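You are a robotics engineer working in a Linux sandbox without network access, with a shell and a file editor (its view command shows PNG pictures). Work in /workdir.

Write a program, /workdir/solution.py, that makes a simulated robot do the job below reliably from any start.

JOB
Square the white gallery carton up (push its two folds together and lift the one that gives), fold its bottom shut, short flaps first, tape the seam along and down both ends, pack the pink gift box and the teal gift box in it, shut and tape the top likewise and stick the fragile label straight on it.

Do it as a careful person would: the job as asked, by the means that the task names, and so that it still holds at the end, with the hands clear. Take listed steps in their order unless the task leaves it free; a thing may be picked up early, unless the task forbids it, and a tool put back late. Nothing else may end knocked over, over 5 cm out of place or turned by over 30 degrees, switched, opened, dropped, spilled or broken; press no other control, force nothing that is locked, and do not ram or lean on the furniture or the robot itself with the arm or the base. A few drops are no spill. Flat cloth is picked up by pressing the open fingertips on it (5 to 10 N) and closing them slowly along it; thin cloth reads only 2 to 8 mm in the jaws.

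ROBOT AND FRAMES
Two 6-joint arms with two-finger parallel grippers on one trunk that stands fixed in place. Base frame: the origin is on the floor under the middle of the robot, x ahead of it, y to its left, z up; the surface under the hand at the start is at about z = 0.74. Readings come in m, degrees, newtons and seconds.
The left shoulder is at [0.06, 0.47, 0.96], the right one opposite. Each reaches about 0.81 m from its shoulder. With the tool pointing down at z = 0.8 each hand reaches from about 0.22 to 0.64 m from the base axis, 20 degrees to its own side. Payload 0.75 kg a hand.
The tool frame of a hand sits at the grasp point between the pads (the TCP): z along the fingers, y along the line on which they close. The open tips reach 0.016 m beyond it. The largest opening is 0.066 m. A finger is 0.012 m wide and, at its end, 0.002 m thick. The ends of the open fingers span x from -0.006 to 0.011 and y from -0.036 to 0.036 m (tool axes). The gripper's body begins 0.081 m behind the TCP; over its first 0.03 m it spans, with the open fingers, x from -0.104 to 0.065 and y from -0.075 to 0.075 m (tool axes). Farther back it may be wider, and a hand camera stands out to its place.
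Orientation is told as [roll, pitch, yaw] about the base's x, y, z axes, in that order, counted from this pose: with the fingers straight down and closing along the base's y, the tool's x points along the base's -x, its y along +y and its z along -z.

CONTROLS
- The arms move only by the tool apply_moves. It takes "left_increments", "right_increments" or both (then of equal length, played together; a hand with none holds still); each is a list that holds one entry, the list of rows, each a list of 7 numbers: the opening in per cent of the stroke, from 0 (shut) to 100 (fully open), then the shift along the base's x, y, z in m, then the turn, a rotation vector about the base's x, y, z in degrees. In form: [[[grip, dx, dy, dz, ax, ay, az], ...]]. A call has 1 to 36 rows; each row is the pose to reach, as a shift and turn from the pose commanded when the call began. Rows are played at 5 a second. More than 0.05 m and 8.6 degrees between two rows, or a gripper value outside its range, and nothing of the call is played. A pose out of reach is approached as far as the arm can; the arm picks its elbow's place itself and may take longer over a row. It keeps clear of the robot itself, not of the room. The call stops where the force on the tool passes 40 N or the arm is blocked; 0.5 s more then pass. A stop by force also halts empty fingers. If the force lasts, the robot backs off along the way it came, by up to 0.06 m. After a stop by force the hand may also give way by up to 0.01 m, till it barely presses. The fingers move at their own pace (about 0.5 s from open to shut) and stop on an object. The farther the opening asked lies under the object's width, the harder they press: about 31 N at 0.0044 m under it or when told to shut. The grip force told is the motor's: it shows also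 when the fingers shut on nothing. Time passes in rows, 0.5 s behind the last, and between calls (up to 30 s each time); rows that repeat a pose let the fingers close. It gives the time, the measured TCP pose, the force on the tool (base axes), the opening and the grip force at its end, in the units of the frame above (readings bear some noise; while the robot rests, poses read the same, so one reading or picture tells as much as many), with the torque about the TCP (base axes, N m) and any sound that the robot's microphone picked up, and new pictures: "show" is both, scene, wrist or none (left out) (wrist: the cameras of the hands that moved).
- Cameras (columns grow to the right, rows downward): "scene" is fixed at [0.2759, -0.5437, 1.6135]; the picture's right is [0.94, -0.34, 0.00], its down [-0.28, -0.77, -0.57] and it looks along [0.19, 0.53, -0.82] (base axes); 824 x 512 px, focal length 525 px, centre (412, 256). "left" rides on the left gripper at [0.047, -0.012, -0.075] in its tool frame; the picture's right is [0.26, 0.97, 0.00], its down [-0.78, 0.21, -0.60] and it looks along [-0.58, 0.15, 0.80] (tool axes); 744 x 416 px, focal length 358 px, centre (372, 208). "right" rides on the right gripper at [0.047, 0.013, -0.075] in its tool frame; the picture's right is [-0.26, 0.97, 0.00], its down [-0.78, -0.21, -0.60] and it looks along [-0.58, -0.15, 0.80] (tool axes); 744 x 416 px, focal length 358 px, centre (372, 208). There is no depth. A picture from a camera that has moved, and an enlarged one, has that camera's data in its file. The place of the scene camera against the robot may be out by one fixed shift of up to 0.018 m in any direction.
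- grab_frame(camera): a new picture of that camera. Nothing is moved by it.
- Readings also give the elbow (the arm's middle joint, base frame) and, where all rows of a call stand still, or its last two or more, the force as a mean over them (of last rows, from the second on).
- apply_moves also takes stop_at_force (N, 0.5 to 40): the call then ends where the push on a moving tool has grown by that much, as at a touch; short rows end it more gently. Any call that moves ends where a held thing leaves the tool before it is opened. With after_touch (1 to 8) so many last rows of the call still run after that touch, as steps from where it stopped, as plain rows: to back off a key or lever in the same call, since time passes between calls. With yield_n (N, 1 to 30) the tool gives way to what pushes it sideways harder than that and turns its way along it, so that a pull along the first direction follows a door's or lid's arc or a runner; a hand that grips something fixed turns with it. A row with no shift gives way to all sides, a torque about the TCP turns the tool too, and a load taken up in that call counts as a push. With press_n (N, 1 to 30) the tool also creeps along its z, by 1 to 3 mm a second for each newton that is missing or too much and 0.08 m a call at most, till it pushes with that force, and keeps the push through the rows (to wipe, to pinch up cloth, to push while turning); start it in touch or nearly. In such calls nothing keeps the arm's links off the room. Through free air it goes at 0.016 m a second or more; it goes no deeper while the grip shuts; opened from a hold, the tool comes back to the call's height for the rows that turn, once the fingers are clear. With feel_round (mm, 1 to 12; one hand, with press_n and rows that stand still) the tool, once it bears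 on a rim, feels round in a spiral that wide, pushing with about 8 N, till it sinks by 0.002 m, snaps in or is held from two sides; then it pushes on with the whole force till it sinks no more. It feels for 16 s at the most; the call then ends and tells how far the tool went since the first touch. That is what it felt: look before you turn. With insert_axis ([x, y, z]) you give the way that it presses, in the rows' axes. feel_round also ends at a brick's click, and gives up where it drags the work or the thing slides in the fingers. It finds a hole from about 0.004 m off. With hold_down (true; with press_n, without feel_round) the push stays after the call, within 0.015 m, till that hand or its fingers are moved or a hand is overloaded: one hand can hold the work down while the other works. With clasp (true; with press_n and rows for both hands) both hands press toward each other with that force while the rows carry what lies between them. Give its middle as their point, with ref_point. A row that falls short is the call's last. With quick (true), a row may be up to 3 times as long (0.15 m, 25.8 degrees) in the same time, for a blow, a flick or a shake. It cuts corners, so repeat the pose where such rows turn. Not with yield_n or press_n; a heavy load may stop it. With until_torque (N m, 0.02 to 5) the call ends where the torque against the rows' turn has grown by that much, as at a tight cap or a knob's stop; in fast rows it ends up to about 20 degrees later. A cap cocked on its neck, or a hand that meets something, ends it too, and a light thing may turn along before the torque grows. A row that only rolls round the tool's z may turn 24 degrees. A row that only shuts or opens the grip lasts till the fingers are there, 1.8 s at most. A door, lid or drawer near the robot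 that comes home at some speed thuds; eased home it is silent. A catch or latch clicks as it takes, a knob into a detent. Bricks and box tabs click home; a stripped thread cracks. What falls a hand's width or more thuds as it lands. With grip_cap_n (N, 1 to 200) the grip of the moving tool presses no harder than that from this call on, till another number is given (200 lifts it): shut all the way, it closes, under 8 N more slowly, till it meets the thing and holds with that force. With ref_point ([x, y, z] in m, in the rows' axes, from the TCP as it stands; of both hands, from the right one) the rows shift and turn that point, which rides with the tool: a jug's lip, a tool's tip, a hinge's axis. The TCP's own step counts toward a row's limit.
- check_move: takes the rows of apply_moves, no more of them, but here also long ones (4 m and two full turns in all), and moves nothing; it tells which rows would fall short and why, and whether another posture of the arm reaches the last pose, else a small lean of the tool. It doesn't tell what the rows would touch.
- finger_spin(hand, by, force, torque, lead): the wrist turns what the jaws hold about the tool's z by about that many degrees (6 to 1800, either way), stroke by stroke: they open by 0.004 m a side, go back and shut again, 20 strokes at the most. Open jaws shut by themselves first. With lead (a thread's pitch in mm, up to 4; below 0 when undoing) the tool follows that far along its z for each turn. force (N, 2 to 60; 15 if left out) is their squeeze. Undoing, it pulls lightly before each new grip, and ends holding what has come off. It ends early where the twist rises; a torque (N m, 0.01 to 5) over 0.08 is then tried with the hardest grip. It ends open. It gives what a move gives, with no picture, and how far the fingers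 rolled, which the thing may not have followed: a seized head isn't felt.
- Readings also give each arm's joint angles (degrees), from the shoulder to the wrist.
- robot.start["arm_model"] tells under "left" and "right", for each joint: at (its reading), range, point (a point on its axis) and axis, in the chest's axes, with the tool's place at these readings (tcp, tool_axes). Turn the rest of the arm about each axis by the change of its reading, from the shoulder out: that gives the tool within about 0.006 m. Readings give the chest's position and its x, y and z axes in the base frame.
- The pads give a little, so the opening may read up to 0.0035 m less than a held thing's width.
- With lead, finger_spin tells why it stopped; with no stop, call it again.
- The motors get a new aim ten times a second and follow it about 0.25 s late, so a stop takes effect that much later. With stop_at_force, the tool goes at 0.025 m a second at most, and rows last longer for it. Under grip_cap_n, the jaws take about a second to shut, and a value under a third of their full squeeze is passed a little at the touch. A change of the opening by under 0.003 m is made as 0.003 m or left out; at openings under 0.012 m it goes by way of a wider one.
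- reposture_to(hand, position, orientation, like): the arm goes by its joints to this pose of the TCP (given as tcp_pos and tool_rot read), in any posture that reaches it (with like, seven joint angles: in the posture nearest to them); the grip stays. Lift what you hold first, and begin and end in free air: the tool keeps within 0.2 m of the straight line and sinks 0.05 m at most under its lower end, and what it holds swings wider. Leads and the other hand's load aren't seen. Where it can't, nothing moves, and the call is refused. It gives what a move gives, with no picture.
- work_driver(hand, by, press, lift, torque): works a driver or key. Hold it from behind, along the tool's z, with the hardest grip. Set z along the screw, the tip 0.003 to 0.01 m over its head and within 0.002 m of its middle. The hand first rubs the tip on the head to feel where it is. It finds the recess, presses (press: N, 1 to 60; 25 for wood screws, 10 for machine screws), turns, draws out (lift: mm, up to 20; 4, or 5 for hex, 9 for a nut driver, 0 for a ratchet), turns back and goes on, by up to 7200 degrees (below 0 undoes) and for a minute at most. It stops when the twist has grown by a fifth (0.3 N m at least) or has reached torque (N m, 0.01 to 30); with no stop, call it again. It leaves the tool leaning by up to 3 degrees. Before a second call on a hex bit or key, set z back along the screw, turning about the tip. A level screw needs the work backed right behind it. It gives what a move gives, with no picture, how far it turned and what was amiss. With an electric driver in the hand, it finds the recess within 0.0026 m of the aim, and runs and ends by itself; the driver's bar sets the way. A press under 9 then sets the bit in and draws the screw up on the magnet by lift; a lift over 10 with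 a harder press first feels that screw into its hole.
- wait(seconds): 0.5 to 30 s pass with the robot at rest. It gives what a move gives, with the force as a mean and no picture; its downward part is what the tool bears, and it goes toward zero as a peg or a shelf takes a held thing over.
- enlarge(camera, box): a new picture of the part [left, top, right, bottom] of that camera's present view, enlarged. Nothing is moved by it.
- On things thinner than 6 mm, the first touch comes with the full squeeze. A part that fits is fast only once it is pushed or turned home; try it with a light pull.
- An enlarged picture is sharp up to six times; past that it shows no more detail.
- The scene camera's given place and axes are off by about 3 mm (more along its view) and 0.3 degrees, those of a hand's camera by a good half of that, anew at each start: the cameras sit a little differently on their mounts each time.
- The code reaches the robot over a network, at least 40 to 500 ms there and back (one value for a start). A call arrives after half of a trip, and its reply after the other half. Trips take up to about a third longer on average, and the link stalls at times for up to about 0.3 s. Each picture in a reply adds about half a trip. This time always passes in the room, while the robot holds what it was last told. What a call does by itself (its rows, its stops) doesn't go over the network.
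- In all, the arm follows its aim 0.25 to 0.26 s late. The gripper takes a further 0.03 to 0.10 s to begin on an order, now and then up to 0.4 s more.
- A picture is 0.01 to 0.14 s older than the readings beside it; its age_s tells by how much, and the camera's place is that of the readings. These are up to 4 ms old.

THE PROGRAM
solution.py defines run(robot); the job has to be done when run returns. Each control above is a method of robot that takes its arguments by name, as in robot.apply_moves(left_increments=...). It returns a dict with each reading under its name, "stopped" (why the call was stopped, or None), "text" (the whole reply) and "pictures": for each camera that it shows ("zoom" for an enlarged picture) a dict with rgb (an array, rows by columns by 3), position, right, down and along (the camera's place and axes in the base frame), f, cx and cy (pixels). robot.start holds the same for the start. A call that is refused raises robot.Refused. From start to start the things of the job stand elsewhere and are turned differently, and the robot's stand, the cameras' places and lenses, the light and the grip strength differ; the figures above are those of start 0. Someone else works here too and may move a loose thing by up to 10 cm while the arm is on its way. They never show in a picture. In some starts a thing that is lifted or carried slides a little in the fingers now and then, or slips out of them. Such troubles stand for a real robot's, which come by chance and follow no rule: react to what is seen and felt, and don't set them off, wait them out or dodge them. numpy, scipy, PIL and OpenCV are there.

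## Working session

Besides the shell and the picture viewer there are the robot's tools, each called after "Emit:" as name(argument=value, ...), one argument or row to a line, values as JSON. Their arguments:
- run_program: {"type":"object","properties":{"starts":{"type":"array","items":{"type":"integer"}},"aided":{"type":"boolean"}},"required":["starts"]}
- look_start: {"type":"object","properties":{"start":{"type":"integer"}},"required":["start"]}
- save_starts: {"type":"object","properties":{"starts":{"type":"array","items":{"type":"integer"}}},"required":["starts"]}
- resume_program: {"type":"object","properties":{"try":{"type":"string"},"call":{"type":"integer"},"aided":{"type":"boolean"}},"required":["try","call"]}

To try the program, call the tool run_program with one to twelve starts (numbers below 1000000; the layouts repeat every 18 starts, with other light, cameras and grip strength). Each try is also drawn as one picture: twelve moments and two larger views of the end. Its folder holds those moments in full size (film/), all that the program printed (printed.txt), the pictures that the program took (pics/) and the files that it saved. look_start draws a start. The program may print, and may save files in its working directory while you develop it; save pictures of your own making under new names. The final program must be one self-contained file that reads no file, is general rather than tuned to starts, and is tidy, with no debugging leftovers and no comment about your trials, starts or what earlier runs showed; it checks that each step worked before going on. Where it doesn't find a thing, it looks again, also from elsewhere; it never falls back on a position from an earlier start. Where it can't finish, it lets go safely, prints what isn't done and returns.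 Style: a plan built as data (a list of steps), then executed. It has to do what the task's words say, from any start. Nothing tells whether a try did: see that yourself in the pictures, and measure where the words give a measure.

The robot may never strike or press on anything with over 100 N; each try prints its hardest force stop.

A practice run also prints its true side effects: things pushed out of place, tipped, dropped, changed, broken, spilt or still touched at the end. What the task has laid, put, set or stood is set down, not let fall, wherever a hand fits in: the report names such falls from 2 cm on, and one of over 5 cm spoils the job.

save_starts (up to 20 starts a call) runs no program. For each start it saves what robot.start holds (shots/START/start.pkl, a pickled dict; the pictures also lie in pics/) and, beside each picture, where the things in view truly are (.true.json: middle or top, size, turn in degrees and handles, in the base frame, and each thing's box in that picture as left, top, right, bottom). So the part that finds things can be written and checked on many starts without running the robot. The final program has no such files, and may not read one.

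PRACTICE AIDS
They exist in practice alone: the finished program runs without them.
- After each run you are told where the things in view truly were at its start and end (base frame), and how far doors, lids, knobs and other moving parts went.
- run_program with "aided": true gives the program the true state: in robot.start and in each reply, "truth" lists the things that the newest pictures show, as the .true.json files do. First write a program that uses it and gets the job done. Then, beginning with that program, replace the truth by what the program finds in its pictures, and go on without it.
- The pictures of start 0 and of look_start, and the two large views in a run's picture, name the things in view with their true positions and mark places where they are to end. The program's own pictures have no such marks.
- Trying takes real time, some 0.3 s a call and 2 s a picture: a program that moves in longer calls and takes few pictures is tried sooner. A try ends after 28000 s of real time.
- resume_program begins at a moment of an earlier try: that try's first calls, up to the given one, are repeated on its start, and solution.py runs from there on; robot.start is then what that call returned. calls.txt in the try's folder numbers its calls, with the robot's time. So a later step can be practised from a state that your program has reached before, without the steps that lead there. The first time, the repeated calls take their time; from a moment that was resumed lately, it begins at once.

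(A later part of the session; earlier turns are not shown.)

```bash
cd /workdir && cp -r src src_144 && dev/sum 144 2>&1 | head -150
```

```text
#### 144_start128 0@1,58 1@58,65 2@65,89,127,146 3@147,163 4@163,180,199 5@203,225 6@226,330 7@341,369,387 8@387,406,438 9@443,459,487 10@492,507 11@507,531 12@535,564 13@565,662 14@673 15@678,703 16@704,716
  search 65 gun T[ 558 -536  769] yaw1.0 tilt0 d[-10  -3   0] dyaw-0.5
tape left ......######...###
  held 428 [2 1 2] [ 1.4  0.5 -0.9] T[ 440 -271  954] yaw-154.0 tilt1 d[-3 -5 -1] dyaw-0.4 
  held 478 [ 2  1 -2] [ 1.8 -0.5  1.4] T[ 438 -271  958] yaw24.0 tilt1 d[-3 -5 -1] dyaw-0.4 
  STOP 524 stopped in row 32 (left hand): the held thing left the tool; the commanded pose is now the measured one
   unsure 570 2v b0.66 s0.06
   unsure 571 1v b0.53 s0.09
   unsure 579 2v b0.65 s0.06
tape left ############...###
   unsure 674 1v b0.60 s0.09
   ... 1 more
   unsure 706 1v b0.00 s0.37
  see 719 feeder 1v b0.84 s0.15 T[ 439 -137  845] yaw-137.0 tilt0 d[202 274 -30] dyaw-44.0
   unsure 719 1v b0.00 s0.33
finished 1598.3
#### 144_start129 0@1,59 1@59,67 2@67,89,126,144 3@144,160 4@161,175,197 5@201,229,245,268 6@269,360 7@370,399,413 8@414,433,458 9@464,483,508 10@514,529 11@530,555 12@559,587 13@588,672 14@683 15@687,718 16@718,730
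  STOP 190 stopped in row 32 (left hand): the held thing left the tool; the commanded pose is now the measured one
  repose refused 294 right [ -9.  10.  89. -85.   8. -16.]
tape left ############...###
  held 451 [-3  0 -1] [-0.4  1.6 -0.6] T[ 435 -265  956] yaw26.0 tilt1 d[-2 -5  1] dyaw-0.5 
  held 500 [ 1  1 -1] [-0.3  1.3 -0.7] T[ 439 -263  956] yaw27.0 tilt1 d[-2 -5  1] dyaw-1.2 
  see 514 teal g 1v b1.00 s0.14 T[ 429 -244  768] yaw26.0 tilt14 d[  0  -7 -11] dyaw-0.1
  STOP 548 stopped in row 32 (left hand): the held thing left the tool; the commanded pose is now the measured one
tape left ############...###
   unsure 720 1v b0.69 s0.14
  see 720 feeder 1v b0.69 s0.14 T[ 394 -175  845] yaw-138.0 tilt0 d[144 431 -30] dyaw-38.4
   ... 1 more
   unsure 732 1v b0.69 s0.14
  see 732 feeder 1v b0.69 s0.14 T[ 393 -175  845] yaw-139.0 tilt0 d[145 431 -30] dyaw-37.4
   unsure 732 1v b0.00 s0.27
finished 1472.7
#### 144_start130 0@1,60 1@60,67 2@67,93,124,156,174 3@175,193 4@194,209,232 5@236,260 6@261,353 7@363,392,411 8@412,433,463 9@469,488,517 10@523,539 11@540,565 12@569,595 13@596,686 14@697 15@701,723 16@723,735
  STOP 118 stopped in row 6 (right hand): the force on the tool passed its limit at 44 N (the readings are from after the
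square the carton up: the move was stopped: stopped in row 6 (right hand): the force on the tool passed its limit at 44 N (the readings are from after
   at 118 ['lift_fold:1750', 'go:1543', 'move:516', 'play:489']
  STOP 225 stopped in row 32 (left hand): the held thing left the tool; the commanded pose is now the measured one
tape left ############...###
  held 454 [-3  2  0] [-0.7  0.4 -2. ] T[ 438 -269  954] yaw-153.0 tilt1 d[-2 -3  0] dyaw-0.2 
  held 509 [-1  2 -3] [ 0.   0.9 -0.8] T[ 439 -269  957] yaw26.0 tilt1 d[-3 -2  0] dyaw-0.5 
  STOP 558 stopped in row 32 (left hand): the held thing left the tool; the commanded pose is now the measured one
tape left ############...###
  see 725 feeder 1v b0.71 s0.16 T[ 431 -131  846] yaw-136.0 tilt2 d[ 96 350 -31] dyaw36.4
   unsure 725 1v b0.00 s0.48
  see 737 feeder 1v b0.71 s0.17 T[ 431 -131  845] yaw-136.0 tilt0 d[ 96 350 -30] dyaw36.4
   unsure 737 1v b0.00 s0.50
finished 1419.0
#### 144_start131 0@1,55 1@55,62 2@62,88,120,141 3@142,159 4@160,177,197 5@201,224 6@225,317 7@327,358,375 8@376,394,427 9@433,450,477 10@483,501 11@502,524 12@528,560 13@561,656 14@667 15@671,698 16@698,710
  search 63 pink g T[330 139 757] yaw-87.0 tilt0 d[-10   4   0] dyaw0.3
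  search 64 teal g T[414 127 757] yaw-99.0 tilt0 d[-11   5   0] dyaw-0.2
  search 65 feeder T[522 158 815] yaw-79.0 tilt0 d[-14   5   0] dyaw-0.3
  see 90 carton 1v b1.00 s0.09 T[ 451 -175  746] psi73 up0.00 sk-88 [0,0,0,0] [0,0,0,0] | d[-10   5   0] r[0 0 0] sk0 [0,0,0,0] [0,0,0,0]
  see 96 carton 3v b1.00 s0.04 T[ 450 -175  746] psi73 up-0.00 sk-88 [0,0,0,0] [0,0,0,0] | d[-10   6   0] r[0 0 0] sk0 [0,0,0,0] [0,0,0,-1]
  see 122 carton 1v b1.00 s0.09 T[ 455 -169  772] psi72 up0.00 sk-66 [0,0,1,0] [0,0,0,0] | d[-10   6   0] r[0 0 0] sk-0 [0,0,-1,0] [0,0,0,-1]
  see 128 carton 3v b0.95 s0.06 T[ 455 -169  772] psi73 up0.00 sk-66 [0,0,1,0] [0,0,0,0] | d[-10   5   0] r[0 0 0] sk-0 [0,0,-1,0] [0,0,0,-1]
  see 143 carton 1v b0.96 s0.06 T[485 -95 814] psi76 up0.00 sk-1 [1,0,1,0] [0,0,0,0] | d[-11   5   0] r[0 0 0] sk-0 [0,0,-1,0] [0,0,0,0]
  see 144 carton 1v b0.96 s0.06 T[485 -95 814] psi76 up0.00 sk-1 [1,0,1,0] [0,0,0,0] | d[-11   5   0] r[0 0 0] sk-0 [0,0,-1,0] [0,0,0,0]
  see 149 carton 2v b0.94 s0.06 T[484 -95 814] psi76 up0.00 sk-1 [1,0,1,0] [0,0,0,0] | d[-10   5   0] r[0 0 0] sk-0 [0,0,-1,0] [0,0,0,0]
   ... 36 more
  see 712 feeder 1v b0.85 s0.18 T[ 444 -141  845] yaw-137.0 tilt0 d[ 65 304 -30] dyaw-31.9
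   unsure 712 1v b0.00 s0.42
  see 713 label 1v b1.00 s0.32 T[ 444 -141  845] yaw-137.0 tilt0 d[-12   4   2] dyaw0.4
finished 1488.5
#### 144_start132 0@1,58 1@58,68 2@68,86,120,140 3@141,158 4@159,176,195 5@199,221 6@222,314 7@325,353,371 8@372,391,424 9@430,447,476 10@482,498 11@499,522 12@526,549 13@550,645 14@656 15@656,683 16@684,696
tape left ......######...###
  held 413 [-1  0 -1] [-1.8  0.5 -0.9] T[ 439 -278  958] yaw-154.0 tilt0 d[ 1  2 -1] dyaw-0.6 
  held 467 [1 0 0] [ 0.  -2.8 -0.5] T[ 439 -278  954] yaw25.0 tilt3 d[1 1 0] dyaw0.4 
tape left ############...###
  see 686 feeder 1v b0.85 s0.14 T[ 441 -135  846] yaw-137.0 tilt2 d[142 393 -31] dyaw43.5
   unsure 686 1v b0.00 s0.46
  see 699 feeder 1v b0.85 s0.14 T[ 441 -135  845] yaw-137.0 tilt0 d[142 393 -30] dyaw43.5
   unsure 699 1v b0.00 s0.51
finished 1499.3
#### 144_start133 0@1,57 1@57,68 2@68,86,117,137 3@137,152 4@152,168,189 5@192,214 6@214,304 7@314,344,361 8@361,381,407 9@412,431,455 10@460,477 11@477,500 12@503,532 13@532,638 14@648 15@648,675 16@677,692
  STOP 182 stopped in row 32 (right hand): the held thing left the tool; the commanded pose is now the measured one
tape left .....#######...###
  held 399 [ 3 -2  1] [ 0.5  0.3 -1.2] T[ 445 -272  956] yaw-154.0 tilt1 d[-4  1 -2] dyaw0.8 
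  held 447 [ 2 -2  1] [ 1.5  0.5 -1.1] T[ 444 -274  958] yaw-154.0 tilt1 d[-3  2 -2] dyaw0.4 
  TEXT 452 ["right : row 1 (row 1: the arm can't take that pose from this posture; short by 0.0 m and 3.0 degr
tape left ############...###
  see 678 feeder 1v b1.00 s0.14 T[ 451 -140  845] yaw-140.0 tilt0 d[ 82 391 -30] dyaw-35.6
   unsure 678 1v b0.00 s0.39
  see 695 feeder 1v b0.99 s0.14 T[ 451 -140  845] yaw-140.0 tilt0 d[ 82 391 -30] dyaw-35.4
   unsure 695 1v b0.00 s0.37
finished 1423.0
#### 144_start134 0@1,55 1@55,67 2@67,89,119,139 3@139,155 4@155,170,188 5@191,215 6@215,309 7@319,349,365 8@366,386,415 9@421,439,460 10@466,482 11@482,506 12@509,536 13@536,627 14@637 15@641,670 16@670,682
tape left ......######...###
  held 408 [ 1 -2 -1] [-0.   0.1  0.2] T[ 441 -271  960] yaw-156.0 tilt0 d[ 2 -4 -2] dyaw0.1 
  held 451 [-5 -1 -2] [ 0.1 -0.3  0.4] T[ 442 -270  956] yaw24.0 tilt0 d[-5 -5  1] dyaw0.4 
  STOP 499 stopped in row 32 (left hand): the held thing left the tool; the commanded pose is now the measured one
  repose refused 557 right [-17.  12.  93. -82.   9. -20.]
tape left ############...###
  see 672 feeder 1v b0.84 s0.16 T[ 437 -134  845] yaw-136.0 tilt0 d[108 391 -30] dyaw-36.0
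   unsure 672 1v b0.00 s0.37
  see 684 feeder 1v b0.84 s0.16 T[ 437 -134  845] yaw-136.0 tilt0 d[108 391 -30] dyaw-36.0
   unsure 684 1v b0.00 s0.34
finished 1432.6
#### 144_start135 0@1,60 1@60,71 2@71,95,117,136,172,191 3@192,208 4@209,226,247 5@251,272 6@273,363 7@374,407,423 8@424,448,465,489,520 9@526,552,583 10@589,603 11@604,626 12@630,654 13@655,746 14@757 15@761,791 16@792,805
tape left .......#####...###
pack the pink gift box: the pink gift box is not properly in the right hand
   at 463 ['put_in:2554', 'take_gift:2456', 'take:1567']
  held 510 [4 0 3] [ 0.1 -0.7 -0.4] T[ 443 -270  953] yaw-154.0 tilt0 d[ 1  3 -2] dyaw0.5 
  held 573 [0 0 2] [-0.1  0.1  0.2] T[ 440 -271  955] yaw26.0 tilt0 d[ 1  4 -2] dyaw0.0 
tape left ############...###
  see 794 feeder 1v b0.79 s0.18 T[ 441 -133  845] yaw-134.0 tilt1 d[138 283 -30] dyaw-43.3
   unsure 794 1v b0.00 s0.47
  see 808 feeder 1v b0.79 s0.18 T[ 441 -133  845] yaw-134.0 tilt1 d[138 283 -30] dyaw-43.3
   unsure 808 1v b0.00 s0.44
finished 1599.5
#### 144_start136 0@1,57 1@57,68 2@68,88,121,142 3@143,162 4@163,180,204 5@208,230 6@231,320 7@331,363,380 8@381,401,429 9@435,460,487 10@493,510 11@511,536 12@540,568 13@569,655 14@666 15@670,696 16@697,710
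  STOP 197 stopped in row 32 (left hand): the held thing left the tool; the commanded pose is now the measured one
tape left ......######...###
  held 422 [-2  0 -1] [ 0.9  4.1 -0.1] T[ 440 -273  956] yaw26.0 tilt4 d[ 2  5 -2] dyaw-0.2 
  held 480 [-4 -1  0] [ 0.2 -0.8 -0.7] T[ 439 -273  957] yaw-154.0 tilt0 d[ 2  5 -2] dyaw-0.2 
  STOP 529 stopped in row 32 (left hand): the held thing left the tool; the commanded pose is now the measured one
tape left ############...###
  see 699 feeder 1v b0.84 s0.15 T[ 436 -140  845] yaw-137.0 tilt0 d[147 345 -30] dyaw-36.8
   unsure 699 1v b0.00 s0.36
  see 713 feeder 1v b0.84 s0.15 T[ 436 -140  845] yaw-137.0 tilt0 d[147 345 -30] dyaw-36.8
   unsure 713 1v b0.00 s0.51
finished 1399.6
#### 144_start137 0@1,63 1@63,78 2@78,102,133,163,183 3@184,200 4@201,216,238 5@242,268 6@269,362 7@373,402,421 8@422,445,476 9@482,508,540 10@546,563 11@564,587 12@591,614 13@615,708 14@719 15@723,753 16@753,765
  STOP 127 stopped in row 6 (right hand): the force on the tool passed its limit at 45 N (the readings are from after the
square the carton up: the move was stopped: stopped in row 6 (right hand): the force on the tool passed its limit at 45 N (the readings are from after
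   at 127 ['lift_fold:1750', 'go:1543', 'move:516', 'play:489']
tape left ############...###
  held 467 [ 6 -1 -3] [-0.3 -0.3  0.4] T[ 431 -268  959] yaw25.0 tilt0 d[ 1 -2 -1] dyaw-0.3 
  held 529 [ 0  2 -1] [ 0.1 -0.5 -1.9] T[ 437 -268  957] yaw28.0 tilt1 d[ 0 -2  0] dyaw-0.8 
  TEXT 537 ["right : row 1 (row 1: the arm can't take that pose from this posture; short by 0.0 m and 3.0 degr
tape left ############...###
  see 755 feeder 1v b0.79 s0.18 T[ 435 -131  846] yaw-134.0 tilt1 d[115 337 -31] dyaw-41.1
   unsure 755 1v b0.00 s0.31
  see 767 feeder 1v b0.79 s0.18 T[ 434 -128  845] yaw-133.0 tilt0 d[116 334 -30] dyaw-42.1
   unsure 767 1v b0.00 s0.31
finished 1581.0
```

```bash
cd /workdir && dev/sounds 144 2>&1 | head -80; ls runs | tail -15; cat dev/sum; cat dev/final
```

```text
144_start128   [-58 ..r.rr.rrrrrrrr|.r..rrS]  [-49 ..r.rr.rrrrrrrrr|.r.rrSrS]
144_start129   [-58 ..r.r.rrrrrrr|.r.rrS]  [-49 ..r.SrSrrr.rrrrrrrr|.r.rrS]
144_start130   [-58 ..r.r.rrrrrrrr|.r.rrS]  [-49 ..r.SrSrrr.rrrrrrr|.r.rrS]
144_start131   [-52 ..r.rr.rrrrrrr|.r.rrS]  [-49 ..rSr.Srrr.rrrrrrrrr|.r.rrS]
144_start132   [-58 ..r.rr.rrrrrrrr|..r.rrS]  [-49 ..r.rr.rrrrrrr|..r.rrS]
144_start133   [-58 ..r.rr.rrrrrrrr|.r.r.rrS]  [-49 ..r.rr.rrrrrrrrr|.r...rrSrS]
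144_start134   [-58 ..r.rr.rrrrrrr|..r.rrS]  [-49 ..r.rr.rrrrrrr|.r.r.rrS]
144_start135   [-58 ..r.rr.rrrrrrr|.r.rrS]  [-49 ..r.Srr.rrrrrrrr|..r.rrSrS]
144_start136   [-58 ..r.rr.rrrrrrrr|.r.rrS]  [-49 ..rSr.Srr.rrrrrrr|.r.rrS]
144_start137   [-58 ..r.rr.rrrrrrrr|.r.rrS]  [-46 ..rr.rSrr.rrrrrrrr|..r.rrSrS]
139_start123
140_start123
141_start118
142_start123
143_start123
144_start128
144_start129
144_start130
144_start131
144_start132
144_start133
144_start134
144_start135
144_start136
144_start137
#!/usr/bin/env python3
"sum first [last] [most lines]: one short account per try"
import sys,glob,re,subprocess,itertools
a=int(sys.argv[1]); b=int(sys.argv[2]) if len(sys.argv)>2 else 999; most=int(sys.argv[3]) if len(sys.argv)>3 else 14
for d in sorted(glob.glob('/workdir/runs/*')):
    k=d.split('/')[-1]
    if not a<=int(k[:3])<=b: continue
    L=subprocess.run(['/workdir/dev/log',k,'5000','150'],capture_output=True,text=True).stdout.split('\n')
    steps=[re.match(r'== (\d+) .*@(\d+)',l).groups() for l in L if re.match(r'== \d',l)]
    print(L[0],' '.join(f"{s}@{','.join(x[1] for x in g)}" for s,g in itertools.groupby(steps,lambda x:x[0])))
    out=[]
    for l in L[1:]:
        m=re.search(r'[| ]d\[([^\]]*)\]',l); far=m and max(abs(int(x)) for x in m.group(1).split())>9
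        if l.startswith('  see') or l.startswith('  fold') or l.startswith('  search'):
            if far: out.append(l)
        elif l and not re.match(r'==|   \d+ [lr] |  gun |resumed|gauge|share|ledge|tape (scene|right)|tape left #{18}|end call',l) and not re.search(r"heard: (rip|snap|, )+'",l): out.append(l)
    if len(out)>most: out=out[:most-4]+[f'   ... {len(out)-most} more']+out[-4:]
    for l in out: print(l[:330])
#!/usr/bin/env python3
"builds the clean solution.py and lists names that are defined but never used"
import glob,re,ast,collections
parts=[open(f).read().strip('\n') for f in sorted(glob.glob('/workdir/src/[a-y]_*.py'))]
s='\n\n\n'.join(parts)+'\n'
open('/workdir/solution.py','w').write(s)
t=ast.parse(s); words=collections.Counter(re.findall(r'\w+',s)); names=set()
for n in ast.walk(t):
    if isinstance(n,(ast.FunctionDef,ast.ClassDef)): names.add(n.name)
    elif isinstance(n,ast.Name) and isinstance(n.ctx,ast.Store): names.add(n.id)
    elif isinstance(n,ast.Attribute) and isinstance(n.ctx,ast.Store): names.add(n.attr)
    elif isinstance(n,ast.alias): names.add((n.asname or n.name))
    elif isinstance(n,ast.arg): names.add(n.arg)
print('unused',[n for n in names if words[n]<2],'lines',s.count('\n'),'longest',max(map(len,s.split('\n'))))
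for f in ast.walk(t):
    if isinstance(f,ast.FunctionDef):
        st={n.id for n in ast.walk(f) if isinstance(n,ast.Name) and isinstance(n.ctx,ast.Store)}|{a.arg for a in f.args.args}
        ld={n.id for n in ast.walk(f) if isinstance(n,ast.Name) and isinstance(n.ctx,ast.Load)}
        if st-ld-{'_','self'}: print(f.name,st-ld-{'_','self'})
```

```bash
cd /workdir && cat src/k_square.py; dev/log 144_start130 40 200; dev/log 144_start137 45 200
```

```text
# -------------------------------------------------------- squaring the carton

FLAT = -76    # under this skew, the carton counts as flat


class Squaring(Hands):
    """Opens the flat carton and sets it square."""

    def is_square(self):
        return abs(self.see('carton').skew) < 11

    def square_up(self):
        carton, place = self.things['carton'], self.handy_place()
        if carton.skew >= FLAT:
            with contextlib.suppress(NoPosture):
                return self.push_wall()
        elif carton.base().near(place, 0.014, 5):
            return self.lift_fold()
        try:
            self.slide(place, {'left': 0.03, 'right': 0.24})
        except NoPosture:
            self.slide(Frame(place.p, carton.base().R), {HANDS[int(carton.frame.p[1] < 0)]: 0.17})

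    def handy_place(self):
        """A place for the carton's base, near its own, with the open end toward the left arm and room to unfold."""
        carton = self.things['carton']
        shifts = vec(0, -0.02, 0.02, -0.035, 0.04, -0.05, 0.07, -0.07)
        ys = np.clip(max(carton.base().p[1], -0.1) + shifts, -0.17, -0.02)
        places = [Frame(vec(0.46, y, carton.base().p[2]), rz(np.interp(y, (-0.17, -0.02), (-23, -10)))) for y in ys]
        return max(places, key=lambda place: min(0.004, *(
            self.room('carton', [place @ shape.base().inverse() @ shape.frame], shape)
            for shape in (carton.sheared(-88), carton.sheared(45)))))

    def slide(self, place, spots):
        """Presses the lying carton flat and drags it; each hand's fingertip is so far from the left fold."""
        def on(base, angle, h, yaw, pitch, height=0.0):
            point = vec(-0.03 * (len(spots) - 1), LENGTH / 2 - max(0, spots[h] - WIDTH), CARD + height)
            return touching(base(point - rx(-angle) @ Y * min(spots[h], WIDTH)), base.R @ aimed(yaw, pitch))

        def sliding_the_carton(*option):
            base, angle = self.things['carton'].base(), self.things['carton'].skew + 90
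            return [on(base, angle, *option, 0.04), on(base, angle, *option, 0.004), on(base, 0, *option),
                    on(place, 0, *option)]

        def slants(h):
            return [(h, -yaw * self.arms[h].side, pitch) for pitch in (25, 40, 55) for yaw in (45, 20, 70)]

        options = self.close_in('carton', *[Way(h, sliding_the_carton, slants(h), 0.0) for h in spots])
        carton = self.things['carton']
        base, angles = carton.base(), np.linspace(carton.skew + 90, 0, 5)
        self.move(0.008, **{o[0]: [on(base, angle, *o, 0.004) for angle in angles] for o in options})
        self.move(0.004, hold=1, **{o[0]: self.pressing(o[0], on(base, 0, *o), -Z * 8) for o in options})
        drags = {}
        for o in options:
            height = np.clip(self.pose(o[0]).p[2] - on(base, 0, *o).p[2], -0.005, 0.003)
            frames = [on(base.toward(place, t), 0, *o, height) for t in np.linspace(0, 1, 6)]
            way = frames[-1].p - frames[0].p
            force = 3 * way / (np.linalg.norm(way) + 0.01) - Z * 9
            drags[o[0]] = [self.pressing(o[0], frame, force) for frame in frames]
        self.move(0.005, 2, 1, **drags)
        self.move(0.008, **{o[0]: [self.pose(o[0]) + Z * 0.005] + [on(place, angle, *o, 0.02) for angle in angles[::-1]]
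                            for o in options})
        self.things['carton'] = carton.at(place @ base.inverse() @ carton.frame)

    def scoop(self, x, angle, radius=0.127, out=0.004):
        """The right hand, with its lower finger under the wall that rises at this angle to the free fold."""
        base = self.things['carton'].base()
        point = vec(x, -LENGTH / 2, 0) + rx(-angle) @ vec(0, -radius, -out)
        return placed(base(point), base.R @ rx(45) @ DOWN, fingertip(-1))

    def lift_fold(self):
        """The left hand holds the lower layer down by the ledge that its longer flap leaves;
        the right one gets a finger under the fold that gives and swings it up toward the other."""
        def pin(roll, y, x, z):
            base = self.things['carton'].base()
            return touching(base(x - CREASE[0] - FLAP, y, z - CARD), base.R @ aimed(0, 42, roll))

        def under(radius, z):
            return self.scoop(-0.1, 0, radius, CARD - z)

        def pinning_the_ledge(*where):
            return [pin(*where, -0.016, 0.04), pin(*where, 0, 0.005)]

        def lifting_the_fold():
            return [under(0.155, 0.04), under(0.131, 0.001), self.scoop(-0.1, 35), self.scoop(-0.1, 70)]

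        _, where = self.close_in('carton', Way('right', lifting_the_fold, [()], STROKE), Way(
            'left', pinning_the_ledge, [(roll, y) for y in (-0.02, -0.005, 0.01) for roll in (90, -90)], 0.0))
        self.move(0.01, left=pin(*where, -0.015, 0.008), right=under(0.148, 0.008))
        self.settle('left', 'right')
        self.press('left', pin(*where, -0.015, 0), -Z * 4)
        self.feel_down('right', self.pressing('right', under(0.148, -0.001), -Z * 6, fingertip(-1)))
        left, right = self.tip_height('left'), self.pose('right')(fingertip(-1))[2] - TABLE_TOP
        self.move(0.004, left=pin(*where, -0.012, left + 0.006), right=under(0.146, right + 0.001))
        self.settle('left')
        self.go('left', pin(*where, 0.001, left + 0.006), 0.003, hold=1)
        self.press('left', self.pose('left') - Z * (self.tip_height('left') - left - 0.003), -Z * 4)
        if not 0.0015 < self.tip_height('left') - left < 0.0052:
            raise Trouble('the finger has missed the lower flap')
        self.go('right', under(0.13, right + 0.001), 0.003)
        self.go('right', [self.scoop(-0.1, angle) for angle in range(10, 71, 10)], 0.01, hold=3)
        self.go('right', [self.scoop(-0.1, angle) for angle in range(60, 14, -5)] + [self.scoop(-0.1, 15, 0.17)], 0.01)
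        self.things['carton'] = self.things['carton'].sheared(-63)
        self.lift_off('left', 0.015)
        self.go('left', pin(*where, -0.016, 0.04))

    def push_wall(self):
        """With the lower flap held down, pushes the short wall far past upright, since it springs back."""
        def pin(lean, pitch, roll, y, x=0.0, z=0.0):
            base = self.things['carton'].base()
            return touching(base(x - 0.111, y, z), base.R @ rx(-lean) @ aimed(0, pitch, roll))

        def holding_the_flap(*option):
            return [pin(*option, -0.022, 0.05), pin(*option, -0.014, 0.012), pin(*option)]

        def pushing_the_wall():
            start = self.things['carton'].skew + 90
            return ([self.scoop(-0.02, start, 0.15, 0.02), self.scoop(-0.02, start, 0.127, 0.015)]
                    + [self.scoop(-0.02, angle) for angle in np.linspace(start, 145, 20)])

        options = [(lean, pitch, roll, y) for y in (-0.02, 0, 0.02) for lean in (0, 12) for pitch in (48, 52)
                   for roll in (0, 90, -90)]
        where, _ = self.close_in('carton', Way('left', holding_the_flap, options, 0.0),
                                 Way('right', pushing_the_wall, [()], STROKE))
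        self.go('left', [pin(*where, -0.014, 0.012), pin(*where, 0, 0.008)], 0.008)
        self.press('left', pin(*where), -Z * 8)
        self.go('right', pushing_the_wall()[1:], 0.015)
        self.call('wait', seconds=4)
        self.go('right', [self.scoop(-0.02, angle) for angle in range(140, 74, -5)]
                + [self.scoop(-0.02, 75, 0.15, 0.04)], 0.012)
        self.things['carton'] = self.things['carton'].sheared(-5)
        self.lift_off('left', 0.012)
        self.go('left', pin(*where, -0.022, 0.05))
#### 144_start130
  TEXT 656 ['heard: rip']
  TEXT 657 ['heard: rip']
== near wall @659 t1247.8
   663 l steadying_the_carton [0.05, -0.052, 120, 50, 0]
  gun 667 [-52 -16 -10] [-1.8 -1.2  1.4] [-2 -4  0] 
  TEXT 671 ['heard: rip']
  gun felt [112  45] 0.0
  TEXT 673 ['heard: rip']
  TEXT 675 ['heard: rip']
  TEXT 679 ['heard: snap']
   682 r laying_the_gun [-7, 10]
== 13 tape the top @686 t1315.9
  see 688 carton 1v b0.98 s0.12 T[ 413 -157  792] psi134 up1.00 sk1 [94,90,92,91] [90,90,90,90] | d[-1 -1  3] r[ 1 -1  0] sk0 [5,-1,-6,0] [5,0,15,0]
tape scene ############......
tape right ###############...
tape left ############...###
== 14 put the gun back @697 t1337.1
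  see 701 gun 1v b0.88 s0.06 T[ 457 -473  769] yaw-9.0 tilt0 d[-7 -3  0] dyaw0.1
== 15 lay the label on @701 t1340.7
  see 702 carton 1v b1.00 s0.11 T[ 413 -157  792] psi134 up1.00 sk1 [94,90,92,91] [90,90,90,90] | d[-2 -1  2] r[ 1 -1  0] sk1 [5,-1,-6,0] [5,0,15,0]
  see 703 feeder 1v b1.00 s0.14 T[531 221 815] yaw-100.0 tilt0 d[-4 -2  0] dyaw0.7
   705 l taking_the_label [10, 80, 90]
  see 708 feeder 2v b1.00 s0.12 T[531 221 815] yaw-100.0 tilt0 d[-4 -2  0] dyaw0.5
   714 l laying_the_label [10, 90]
  see 716 carton 2v b0.99 s0.13 T[ 413 -157  792] psi134 up1.00 sk1 [94,90,92,91] [90,90,90,90] | d[-2 -2  2] r[1 0 0] sk1 [-4,0,-3,-1] [0,0,0,0]
== 15 lay the label on @723 t1380.8
  see 724 carton 1v b0.98 s0.11 T[ 411 -151  792] psi135 up1.00 sk1 [93,90,92,90] [90,90,90,90] | d[-1 -1  3] r[ 2 -1  0] sk0 [-3,0,-2,0] [0,0,0,0]
  see 725 feeder 1v b0.71 s0.16 T[ 431 -131  846] yaw-136.0 tilt2 d[ 96 350 -31] dyaw36.4
   unsure 725 1v b0.00 s0.48
  see 726 label 1v b1.00 s0.31 T[ 431 -131  846] yaw-136.0 tilt2 d[-4 -1  1] dyaw-0.1
== 16 press the label down @723 t1380.8
   728 l dabbing_the_label [-30, 65, 180]
  see 730 carton 2v b0.99 s0.12 T[ 411 -152  792] psi135 up1.00 sk1 [93,90,92,90] [90,90,90,90] | d[-1 -1  1] r[0 0 0] sk0 [-3,0,-2,0] [0,0,0,0]
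== 16 press the label down @735 t1419.0
  see 736 carton 1v b0.99 s0.11 T[ 411 -151  792] psi135 up1.00 sk1 [93,90,92,90] [90,90,90,90] | d[-2 -1  2] r[ 1 -1  0] sk0 [-3,0,-2,-1] [0,0,0,0]
  see 737 feeder 1v b0.71 s0.17 T[ 431 -131  845] yaw-136.0 tilt0 d[ 96 350 -30] dyaw36.4
   unsure 737 1v b0.00 s0.50
  see 738 label 1v b1.00 s0.31 T[ 431 -131  845] yaw-136.0 tilt0 d[-4 -2  2] dyaw0.0
finished 1419.0
end call 738 real 1582 cpu 93
#### 144_start137
  TEXT 668 ['heard: rip']
  TEXT 669 ['heard: rip']
  TEXT 672 ['heard: rip']
  TEXT 673 ['heard: rip']
  TEXT 674 ['heard: rip']
  TEXT 676 ['heard: rip']
== near wall @676 t1384.2
   680 l steadying_the_carton [0.05, -0.045, 120, 50, 180]
  gun 684 [-49 -16  -6] [-2.   1.6  1.8] [ 2 -1 -1] 
  gun felt [96 55] 0.0
  TEXT 694 ['heard: rip']
  gun felt [119  33] 0.6
  TEXT 696 ['heard: rip']
  TEXT 697 ['heard: rip, snap, rip']
  TEXT 700 ['heard: snap']
   704 r laying_the_gun [7, 10]
== 13 tape the top @708 t1466.5
  see 710 carton 1v b0.98 s0.12 no truth [ 417 -153  794] psi136 up1.00 sk4 [100,90,86,90] [94,90,97,90]
tape scene ############......
tape right ###############...
tape left ############...###
== 14 put the gun back @719 t1490.2
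  see 723 gun 1v b0.94 s0.06 T[ 451 -510  769] yaw4.0 tilt0 d[-4 -3  0] dyaw-0.3
== 15 lay the label on @723 t1494.2
  see 725 carton 1v b0.99 s0.12 no truth [ 417 -153  794] psi136 up1.00 sk4 [100,90,86,90] [94,90,97,90]
  see 726 feeder 1v b0.99 s0.15 T[548 209 815] yaw-85.0 tilt0 d[ 2 -3  0] dyaw-0.1
   728 l taking_the_label [10, 80, 90]
  see 731 feeder 2v b0.99 s0.14 T[548 209 815] yaw-85.0 tilt0 d[ 2 -3  0] dyaw0.2
   741 l laying_the_label [10, 90]
  see 743 carton 2v b0.91 s0.12 T[ 416 -152  792] psi137 up1.00 sk2 [95,90,91,90] [90,90,90,90] | d[ 1 -2  2] r[-1  0 -1] sk1 [-5,0,-1,-1] [0,0,0,0]
== 15 lay the label on @753 t1542.8
  see 754 carton 1v b0.99 s0.13 no truth [ 417 -152  794] psi136 up1.00 sk4 [90,90,90,90] [90,90,90,90]
  see 755 feeder 1v b0.79 s0.18 T[ 435 -131  846] yaw-134.0 tilt1 d[115 337 -31] dyaw-41.1
   unsure 755 1v b0.00 s0.31
  see 756 label 1v b1.00 s0.33 T[ 435 -131  846] yaw-134.0 tilt1 d[-1 -2  1] dyaw-0.0
== 16 press the label down @753 t1542.8
   758 l dabbing_the_label [0, 65, 0]
  see 760 carton 2v b0.93 s0.11 T[ 415 -151  792] psi137 up1.00 sk2 [95,90,91,90] [90,90,90,90] | d[ 1 -2  2] r[-1  0 -1] sk1 [-5,0,-1,0] [0,0,0,0]
== 16 press the label down @765 t1581.0
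  see 766 carton 1v b0.98 s0.13 no truth [ 415 -150  794] psi137 up1.00 sk4 [90,90,90,90] [90,90,90,90]
  see 767 feeder 1v b0.79 s0.18 T[ 434 -128  845] yaw-133.0 tilt0 d[116 334 -30] dyaw-42.1
   unsure 767 1v b0.00 s0.31
  see 768 label 1v b1.00 s0.33 T[ 434 -128  845] yaw-133.0 tilt0 d[-2 -3  2] dyaw-0.5
finished 1581.0
end call 768 real 1765 cpu 106
```

```bash
cd /workdir && cat src/d_rig.py; cat src/j_hands.py
```

```text
# ------------------------------------------------------------------ motion

class Drive:
    """How far each joint's order has to lead it against sag and friction; learnt on the way."""

    def __init__(self):
        self.up, self.down = JOINT_FRICTION.copy(), -JOINT_FRICTION
        self.way = np.zeros(6)         # the way each joint last went, from -1 to 1
        self.learnt_at = np.full(6, 999.0)

    def order(self, q, way):
        return q - joint_sag(q) + (1 + way) / 2 * self.up + (1 - way) / 2 * self.down

    def learn(self, q, miss):
        miss = 0.6 * np.clip(miss, -1.5, 1.5) * (np.abs(self.way) > 0.8)
        elsewhere = np.abs(q - self.learnt_at).max() > 8
        self.up += miss * ((self.way > 0) | elsewhere)
        self.down += miss * ((self.way < 0) | elsewhere)
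        middle, half = (self.up + self.down) / 2, (self.up - self.down) / 2
        half = np.clip(half, 0.4 * JOINT_FRICTION, 1.8 * JOINT_FRICTION)
        self.up, self.down, self.learnt_at = middle + half, middle - half, q


class Rig:
    """Moves the hands to true poses."""

    def __init__(self, robot):
        self.robot, self.reading = robot, dict(robot.start)
        self.arms = {h: Arm(h) for h in HANDS}
        self.drives = {h: Drive() for h in HANDS}
        self.goal = {h: self.q(h) for h in HANDS}         # joint readings aimed at
        self.command = {h: self.read_pose(h) for h in HANDS}    # what the robot was last told
        self.adrift = set(HANDS)                          # hands whose command is known only roughly
        self.opening = {h: STROKE for h in HANDS}
        self.loads = {h: None for h in HANDS}             # boxes that ride on a tool, in its axes
        self.scene_errors = np.zeros(6)

    def call(self, name, **arguments):
        try:
            reply = getattr(self.robot, name)(**arguments)
        except self.robot.Refused as refusal:
            raise Trouble(f'{name} was refused: {refusal}')
        self.reading.update(reply)
        return reply

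    def read_pose(self, h):
        R = Rotation.from_euler('xyz', self.reading[h + '_tool_rot'], degrees=True).as_matrix()
        return Frame(self.reading[h + '_tcp_pos'], R @ DOWN)

    def q(self, h):
        """The joint readings, refined by the tool pose, which is told more finely."""
        coarse = np.delete(np.array(self.reading[h + '_joint angles'], float), 2)
        pose = self.read_pose(h)
        fine = self.arms[h].solve_nominal(pose.p, pose.R)
        return next((q for q in (fine, flipped(fine)) if np.abs(q - coarse).max() < 0.5), coarse)

    def pose(self, h):
        return self.arms[h].pose(self.q(h))

    def aim(self, h):
        return self.arms[h].pose(self.goal[h])

    def force(self, h):
        return np.array(self.reading[h + '_ft_force'], float)

    def pressing(self, h, frame, force, point=TIP):
        """The pose to aim at so that the hand, stopped at frame, pushes with this force."""
        arm = self.arms[h]
        q = min(arm.solve([frame])[:, 0], key=lambda q: np.abs(wrap(q - self.goal[h])).sum())
        if not np.isfinite(q).all():
            raise Trouble(f'the {h} hand cannot reach {frame.p.round(3)}')
        return arm.pose(q + arm.give(q, point) @ force)

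    def width(self, h):
        return self.reading[h + '_gripper_width']

    def view(self, camera, picture=None):
        picture = picture or self.call('grab_frame', camera=camera)['pictures'][camera]
        view = View(picture) if camera == 'scene' else View(picture, self.arms[camera], self.q(camera))
        view.frame = view.camera(self.scene_errors if camera == 'scene' else self.arms[camera].errors)
        return view

    def repose(self, h, q):
        """Goes to joint readings by an absolute order, after which the command is known exactly.
        Tells whether the robot took the order."""
        pose = self.arms[h].nominal(q - joint_sag(q))
        rpy = Rotation.from_matrix(pose.R @ DOWN).as_euler('xyz', degrees=True)
        try:
            self.call('reposture_to', hand=h, position=pose.p.tolist(), orientation=rpy.tolist(),
                      like=np.insert(q, 2, 0).tolist())
        except Trouble:
            return False
        self.command[h], self.goal[h], self.drives[h].way = pose, q, np.zeros(6)
        self.adrift.discard(h)
        return True

    def orders(self, tracks):
        """Rows of {hand: (ordered pose, opening, joint angles, way)}, each short enough to be played.
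        A stretched arm bends slowly, else it takes its own friction for a push."""
        last = {h: (self.command[h], self.opening[h], self.goal[h], self.drives[h].way) for h in tracks}
        rows = []
        for i in range(len(next(iter(tracks.values()))[0])):
            row = {}
            for h, (joints, openings) in tracks.items():
                step, way = joints[i] - last[h][2], last[h][3]
                way = way + (np.sign(step) - way) * (1 - np.exp(-(step / 0.03) ** 2))
                row[h] = self.arms[h].nominal(self.drives[h].order(joints[i], way)), openings[i], joints[i], way
            n = 1 + int(max(max(np.linalg.norm(row[h][0].p - last[h][0].p) / 0.049,
                                angle_between(row[h][0].R, last[h][0].R) / 8.4,
                                (row[h][2] - last[h][2])[2] / np.interp(last[h][2][2], *ELBOW_PACE)) for h in row))
            rows += [{h: (last[h][0].toward(row[h][0], k / n), *row[h][1:]) for h in row} for k in range(1, n + 1)]
            last = row
        return rows

    def play(self, tracks, hold=0, **options):
        """Plays {hand: (rows of joint angles, openings)}, then stands for hold rows."""
        rows = self.orders(tracks)
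        rows += rows[-1:] * hold
        while rows:
            part = rows[:-(-len(rows) // -(-len(rows) // 36))]
            increments = {h + '_increments': [[[float(np.clip(100 * row[h][1] / STROKE, 0, 100)),
                                                *(row[h][0].p - self.command[h].p).tolist(),
                                                *rotvec(row[h][0].R @ self.command[h].R.T).tolist()] for row in part]]
                          for h in tracks}
            reply = self.call('apply_moves', **increments, **options)
            stopped = reply['stopped']
            self.adrift |= {h for h in HANDS if stopped or f'{h} hand out of reach' in reply['text']}
            if not stopped:
                for h in tracks:
                    self.command[h], self.opening[h], self.goal[h], self.drives[h].way = part[-1][h]
                rows = rows[len(part):]
                continue
            found = re.search(r'row (\d+)', stopped)
            played = int(np.clip(int(found.group(1)), 1, len(part))) if found else 1
            for h in tracks:
                self.opening[h], self.goal[h], self.drives[h].way = part[played - 1][h][1], self.q(h), np.zeros(6)
                self.command[h] = self.arms[h].nominal(self.goal[h] - joint_sag(self.goal[h]))
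            if 'left the tool' not in stopped:
                raise Trouble(f'the move was stopped: {stopped}')
            for h in tracks:
                if self.loads[h] is not None and self.call('wait', seconds=1.5)[h + '_gripper_width'] < 0.015:
                    raise Slipped(stopped)
            rows = rows[played:]    # nothing is lost: a flap has slipped free, or the load has only shifted
            if rows:
                rows = self.orders({h: ([row[h][2] for row in rows], [row[h][1] for row in rows]) for h in tracks})

    def move(self, step=0.03, turn=5.5, hold=0, options=None, **paths):
        """Moves one hand or both along straight pieces. A waypoint is a Frame,
        an opening, or both as a pair; the hands reach their n-th waypoints together."""
        paths = {h: w if isinstance(w, list) else [w] for h, w in paths.items()}
        now = {h: (self.aim(h), self.opening[h]) for h in paths}
        frames, openings = {h: [now[h][0]] for h in paths}, {h: [] for h in paths}
        for i in range(max(map(len, paths.values()))):
            then = {}
            for h, path in paths.items():
                w = path[min(i, len(path) - 1)]
                then[h] = w if isinstance(w, tuple) else (w, now[h][1]) if isinstance(w, Frame) else (now[h][0], w)
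            n = max(1, *(int(np.ceil(max(np.linalg.norm(then[h][0].p - now[h][0].p) / step,
                                         angle_between(now[h][0].R, then[h][0].R) / turn) - 1e-6)) for h in paths))
            for h in paths:
                for t in np.arange(1, n + 1) / n:
                    frames[h].append(now[h][0].toward(then[h][0], t))
                    openings[h].append(now[h][1] + (then[h][1] - now[h][1]) * t)
            now = then
        tracks = {h: (self.arms[h].follow(frames[h], self.goal[h])[1:], openings[h]) for h in paths}
        self.play(tracks, hold, **(options or {}))

    def sweep(self, h, corners, opening=None):
        """Follows straight pieces in joint space. Rows cannot take the wrist through its straight posture."""
        arm, rows, q = self.arms[h], [], self.goal[h]
        for corner in corners:
            line = q + (corner - q) * np.linspace(0, 1, 41)[:, None]
            _, _, p, R = arm.chain(line)
            cost = np.max([np.linalg.norm(np.diff(p, axis=0), axis=1) / 0.034,
                           np.linalg.norm(rotvec(R[1:] @ R[:-1].transpose(0, 2, 1)), axis=1) / 6.0,
                           np.abs(np.diff(line, axis=0)).max(1) / 8.0], axis=0) + 1e-9
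            total = np.r_[0, np.cumsum(cost)]
            n = int(np.ceil(total[-1]))
            rows += [q + (corner - q) * np.interp(total[-1] * (k + 1) / n, total, np.linspace(0, 1, 41))
                     for k in range(n)]
            q = corner
        opening = self.opening[h] if opening is None else opening
        for straight, run in itertools.groupby(range(len(rows)), lambda i: abs(rows[i][4]) < 8):
            run = list(run)
            if not (straight and self.repose(h, rows[min(run[-1] + 1, len(rows) - 1)])):
                self.play({h: ([rows[i] for i in run], [opening] * len(run))})

    def settle(self, *hands, within=0.001, tries=3):
        """Removes what is left of the tracking error, in free air."""
        for _ in range(tries):
            tracks = {}
            for h in hands:
                q, goal = self.q(h), self.goal[h]
                if np.abs(self.aim(h)(TIP) - self.pose(h)(TIP)).max() > within:
                    self.drives[h].learn(q, goal - q)
                    tracks[h] = [goal], [self.opening[h]]
                    self.goal[h] = np.where(np.abs(goal - q) > JOINT_PLAY, q, goal)
            if not tracks:
                return
            self.play(tracks)

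# ---------------------------------------------------------------- handling

Held = namedtuple('Held', 'name thing grip')    # grip: the tool's frame in the thing's
Way = namedtuple('Way', 'hand path options opening ignore skip', defaults=((), 2))    # as for Mover.choose
LEAD, TRAIL = vec(0.0005, 0, 0.017), vec(0.01, 0, 0.017)    # the two corners of a finger's end
FULL_GRIP = 200


def backed(frame, distance):
    return frame - frame.R[:, 2] * distance


def touching(point, R):
    """The tool frame that has the lowest corner of its shut fingers at the point."""
    corners = [corner + Y * y for corner in (LEAD, TRAIL) for y in (-0.002, 0.002)]
    return placed(point, R, min(corners, key=lambda corner: R[2] @ corner))


class Hands(Eyes):
    """Takes hold of things and lets them go."""

    def go(self, h, path, step=0.02, **pace):
        self.move(step, **pace, **{h: path})

    def close_in(self, name, *ways):
        """Takes the hands to the beginnings of their best paths to a thing and looks again from there,
        till the thing has stayed in its place. Gives the paths' options."""
        hands, doubted = [way.hand for way in ways], False
        for _ in range(5):
            chosen = [self.approach(h, path, offer() if callable(offer) else offer, opening, (name, *ignore), skip)
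                      for h, path, offer, opening, ignore, skip in ways]
            self.settle(*hands, tries=1)
            if not self.glance(name, *hands) and not doubted:
                doubted = self.see(name)
                continue
            starts = {way.hand: way.path(*option)[0] for way, option in zip(ways, chosen)}
            if all(starts[h].near(self.aim(h), 0.015, 8) for h in hands):
                self.move(0.02, **starts)
                self.settle(*hands)
                return chosen
        raise Trouble(f'the {name} does not stay in its place')

    def take(self, h, name, widths, force=FULL_GRIP):
        """Shuts the fingers on a thing, which has to read between these widths."""
        self.go(h, 0.0, hold=3 if force == FULL_GRIP else 5, options={'grip_cap_n': force})
        if not widths[0] <= self.width(h) <= widths[1]:
            raise Trouble(f'the {name} is not properly in the {h} hand')
        thing = self.things.pop(name)
        self.hold(h, name, thing, thing.frame.inverse() @ self.aim(h))

    def hold(self, h, name, thing, grip):
        self.held[h], self.loads[h] = Held(name, thing, grip), thing.own_shape().at(grip.inverse())

    def carried(self, h):
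        """The thing in this hand, where it is now."""
        return self.held[h].thing.at(self.aim(h) @ self.held[h].grip.inverse())

    def see_held(self, h, play, cameras, swings=(0,)):
        """Measures how a thing sits in the hand, and tells whether it was seen there.
        Play is how far it may have shifted and turned, in tool axes; it may also have swung about the pads."""
        name, thing, grip = self.held[h]
        points, pose = self.carried(h).edges()[0], self.pose(h)
        views = [self.picture(camera, name, points) for camera in cameras]
        fits = []
        for swing in swings:
            fits.append(Fit(lambda p: thing.at(pose @ Frame(p[:3], spin(p[3:] + Y * swing)) @ grip.inverse()),
                            play, views))
            if fits[-1].borne > SURE:
                break
        fit = max(fits, key=lambda fit: fit.borne)
        if fit.borne > 0.45:
            self.hold(h, name, thing, fit.thing.frame.inverse() @ pose)
        return fit.borne > 0.45

    def release(self, h, opening, place=None):
        """Opens the fingers; the thing is then expected at this place, or on the table under the hand."""
        thing = self.carried(h)
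        self.things[self.held.pop(h).name] = thing.at(place) if place else thing.on_table()
        self.loads[h] = None
        self.go(h, opening, hold=2)

    def put_down(self, h, place):
        def setting_it_down():
            return [frame + Z * 0.05, frame]

        frame = place @ self.held[h].grip
        self.approach(h, setting_it_down, [()], None, ('table',))
        self.go(h, frame + Z * 0.002, 0.008, hold=2)
        self.release(h, STROKE, place)
        self.go(h, backed(frame, 0.07))

    def tip_height(self, h):
        """How far the shut fingers end above the table."""
        pose = self.pose(h)
        return pose.p[2] - touching(Z * TABLE_TOP, pose.R).p[2]

    def press(self, h, frame, force):
        self.go(h, self.pressing(h, frame, force), 0.005, hold=1)

    def feel_down(self, h, frame):
        """Goes down to the frame in short steps, and no farther than to a firm touch; a folded arm is stiff."""
        start = self.aim(h)
        for t in np.linspace(0.4, 1, 7):
            self.go(h, start.toward(frame, t), 0.004, hold=1)
            if self.force(h)[2] > 16:
                return

    def lift_off(self, h, height=0.05):
        """Takes a pressing hand straight up from where it truly is."""
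        frame = self.pose(h)
        self.go(h, [frame + Z * 0.005, frame + Z * height], 0.01)

    def withdraw(self, h):
        """Gets the hand clear of whatever it is near, and takes it to its place of rest."""
        now, tool, around = self.pose(h), self.tool(h), self.surroundings(h)
        if self.own_boxes(h, self.q(h)[None]).gaps(around)[0] < 0.008:
            back, best = -now.R[:, 2], (-np.inf, None)
            for way in (back, Z, unit(back + Z), unit(back * vec(1, 1, 0) + Z * 0.1)):
                frames = [now + way * distance for distance in np.linspace(0, 0.1, 11)]
                try:
                    q = self.arms[h].follow(frames, self.q(h))
                except Trouble:
                    continue
                clearance = arm_boxes(self.arms[h], q, tool).gaps(around, 0.01).sum()
                best = max(best, (clearance, frames), key=lambda b: b[0])
            if best[1]:
                self.go(h, [now, best[1][-1]], 0.012)
        self.rest(h)
```

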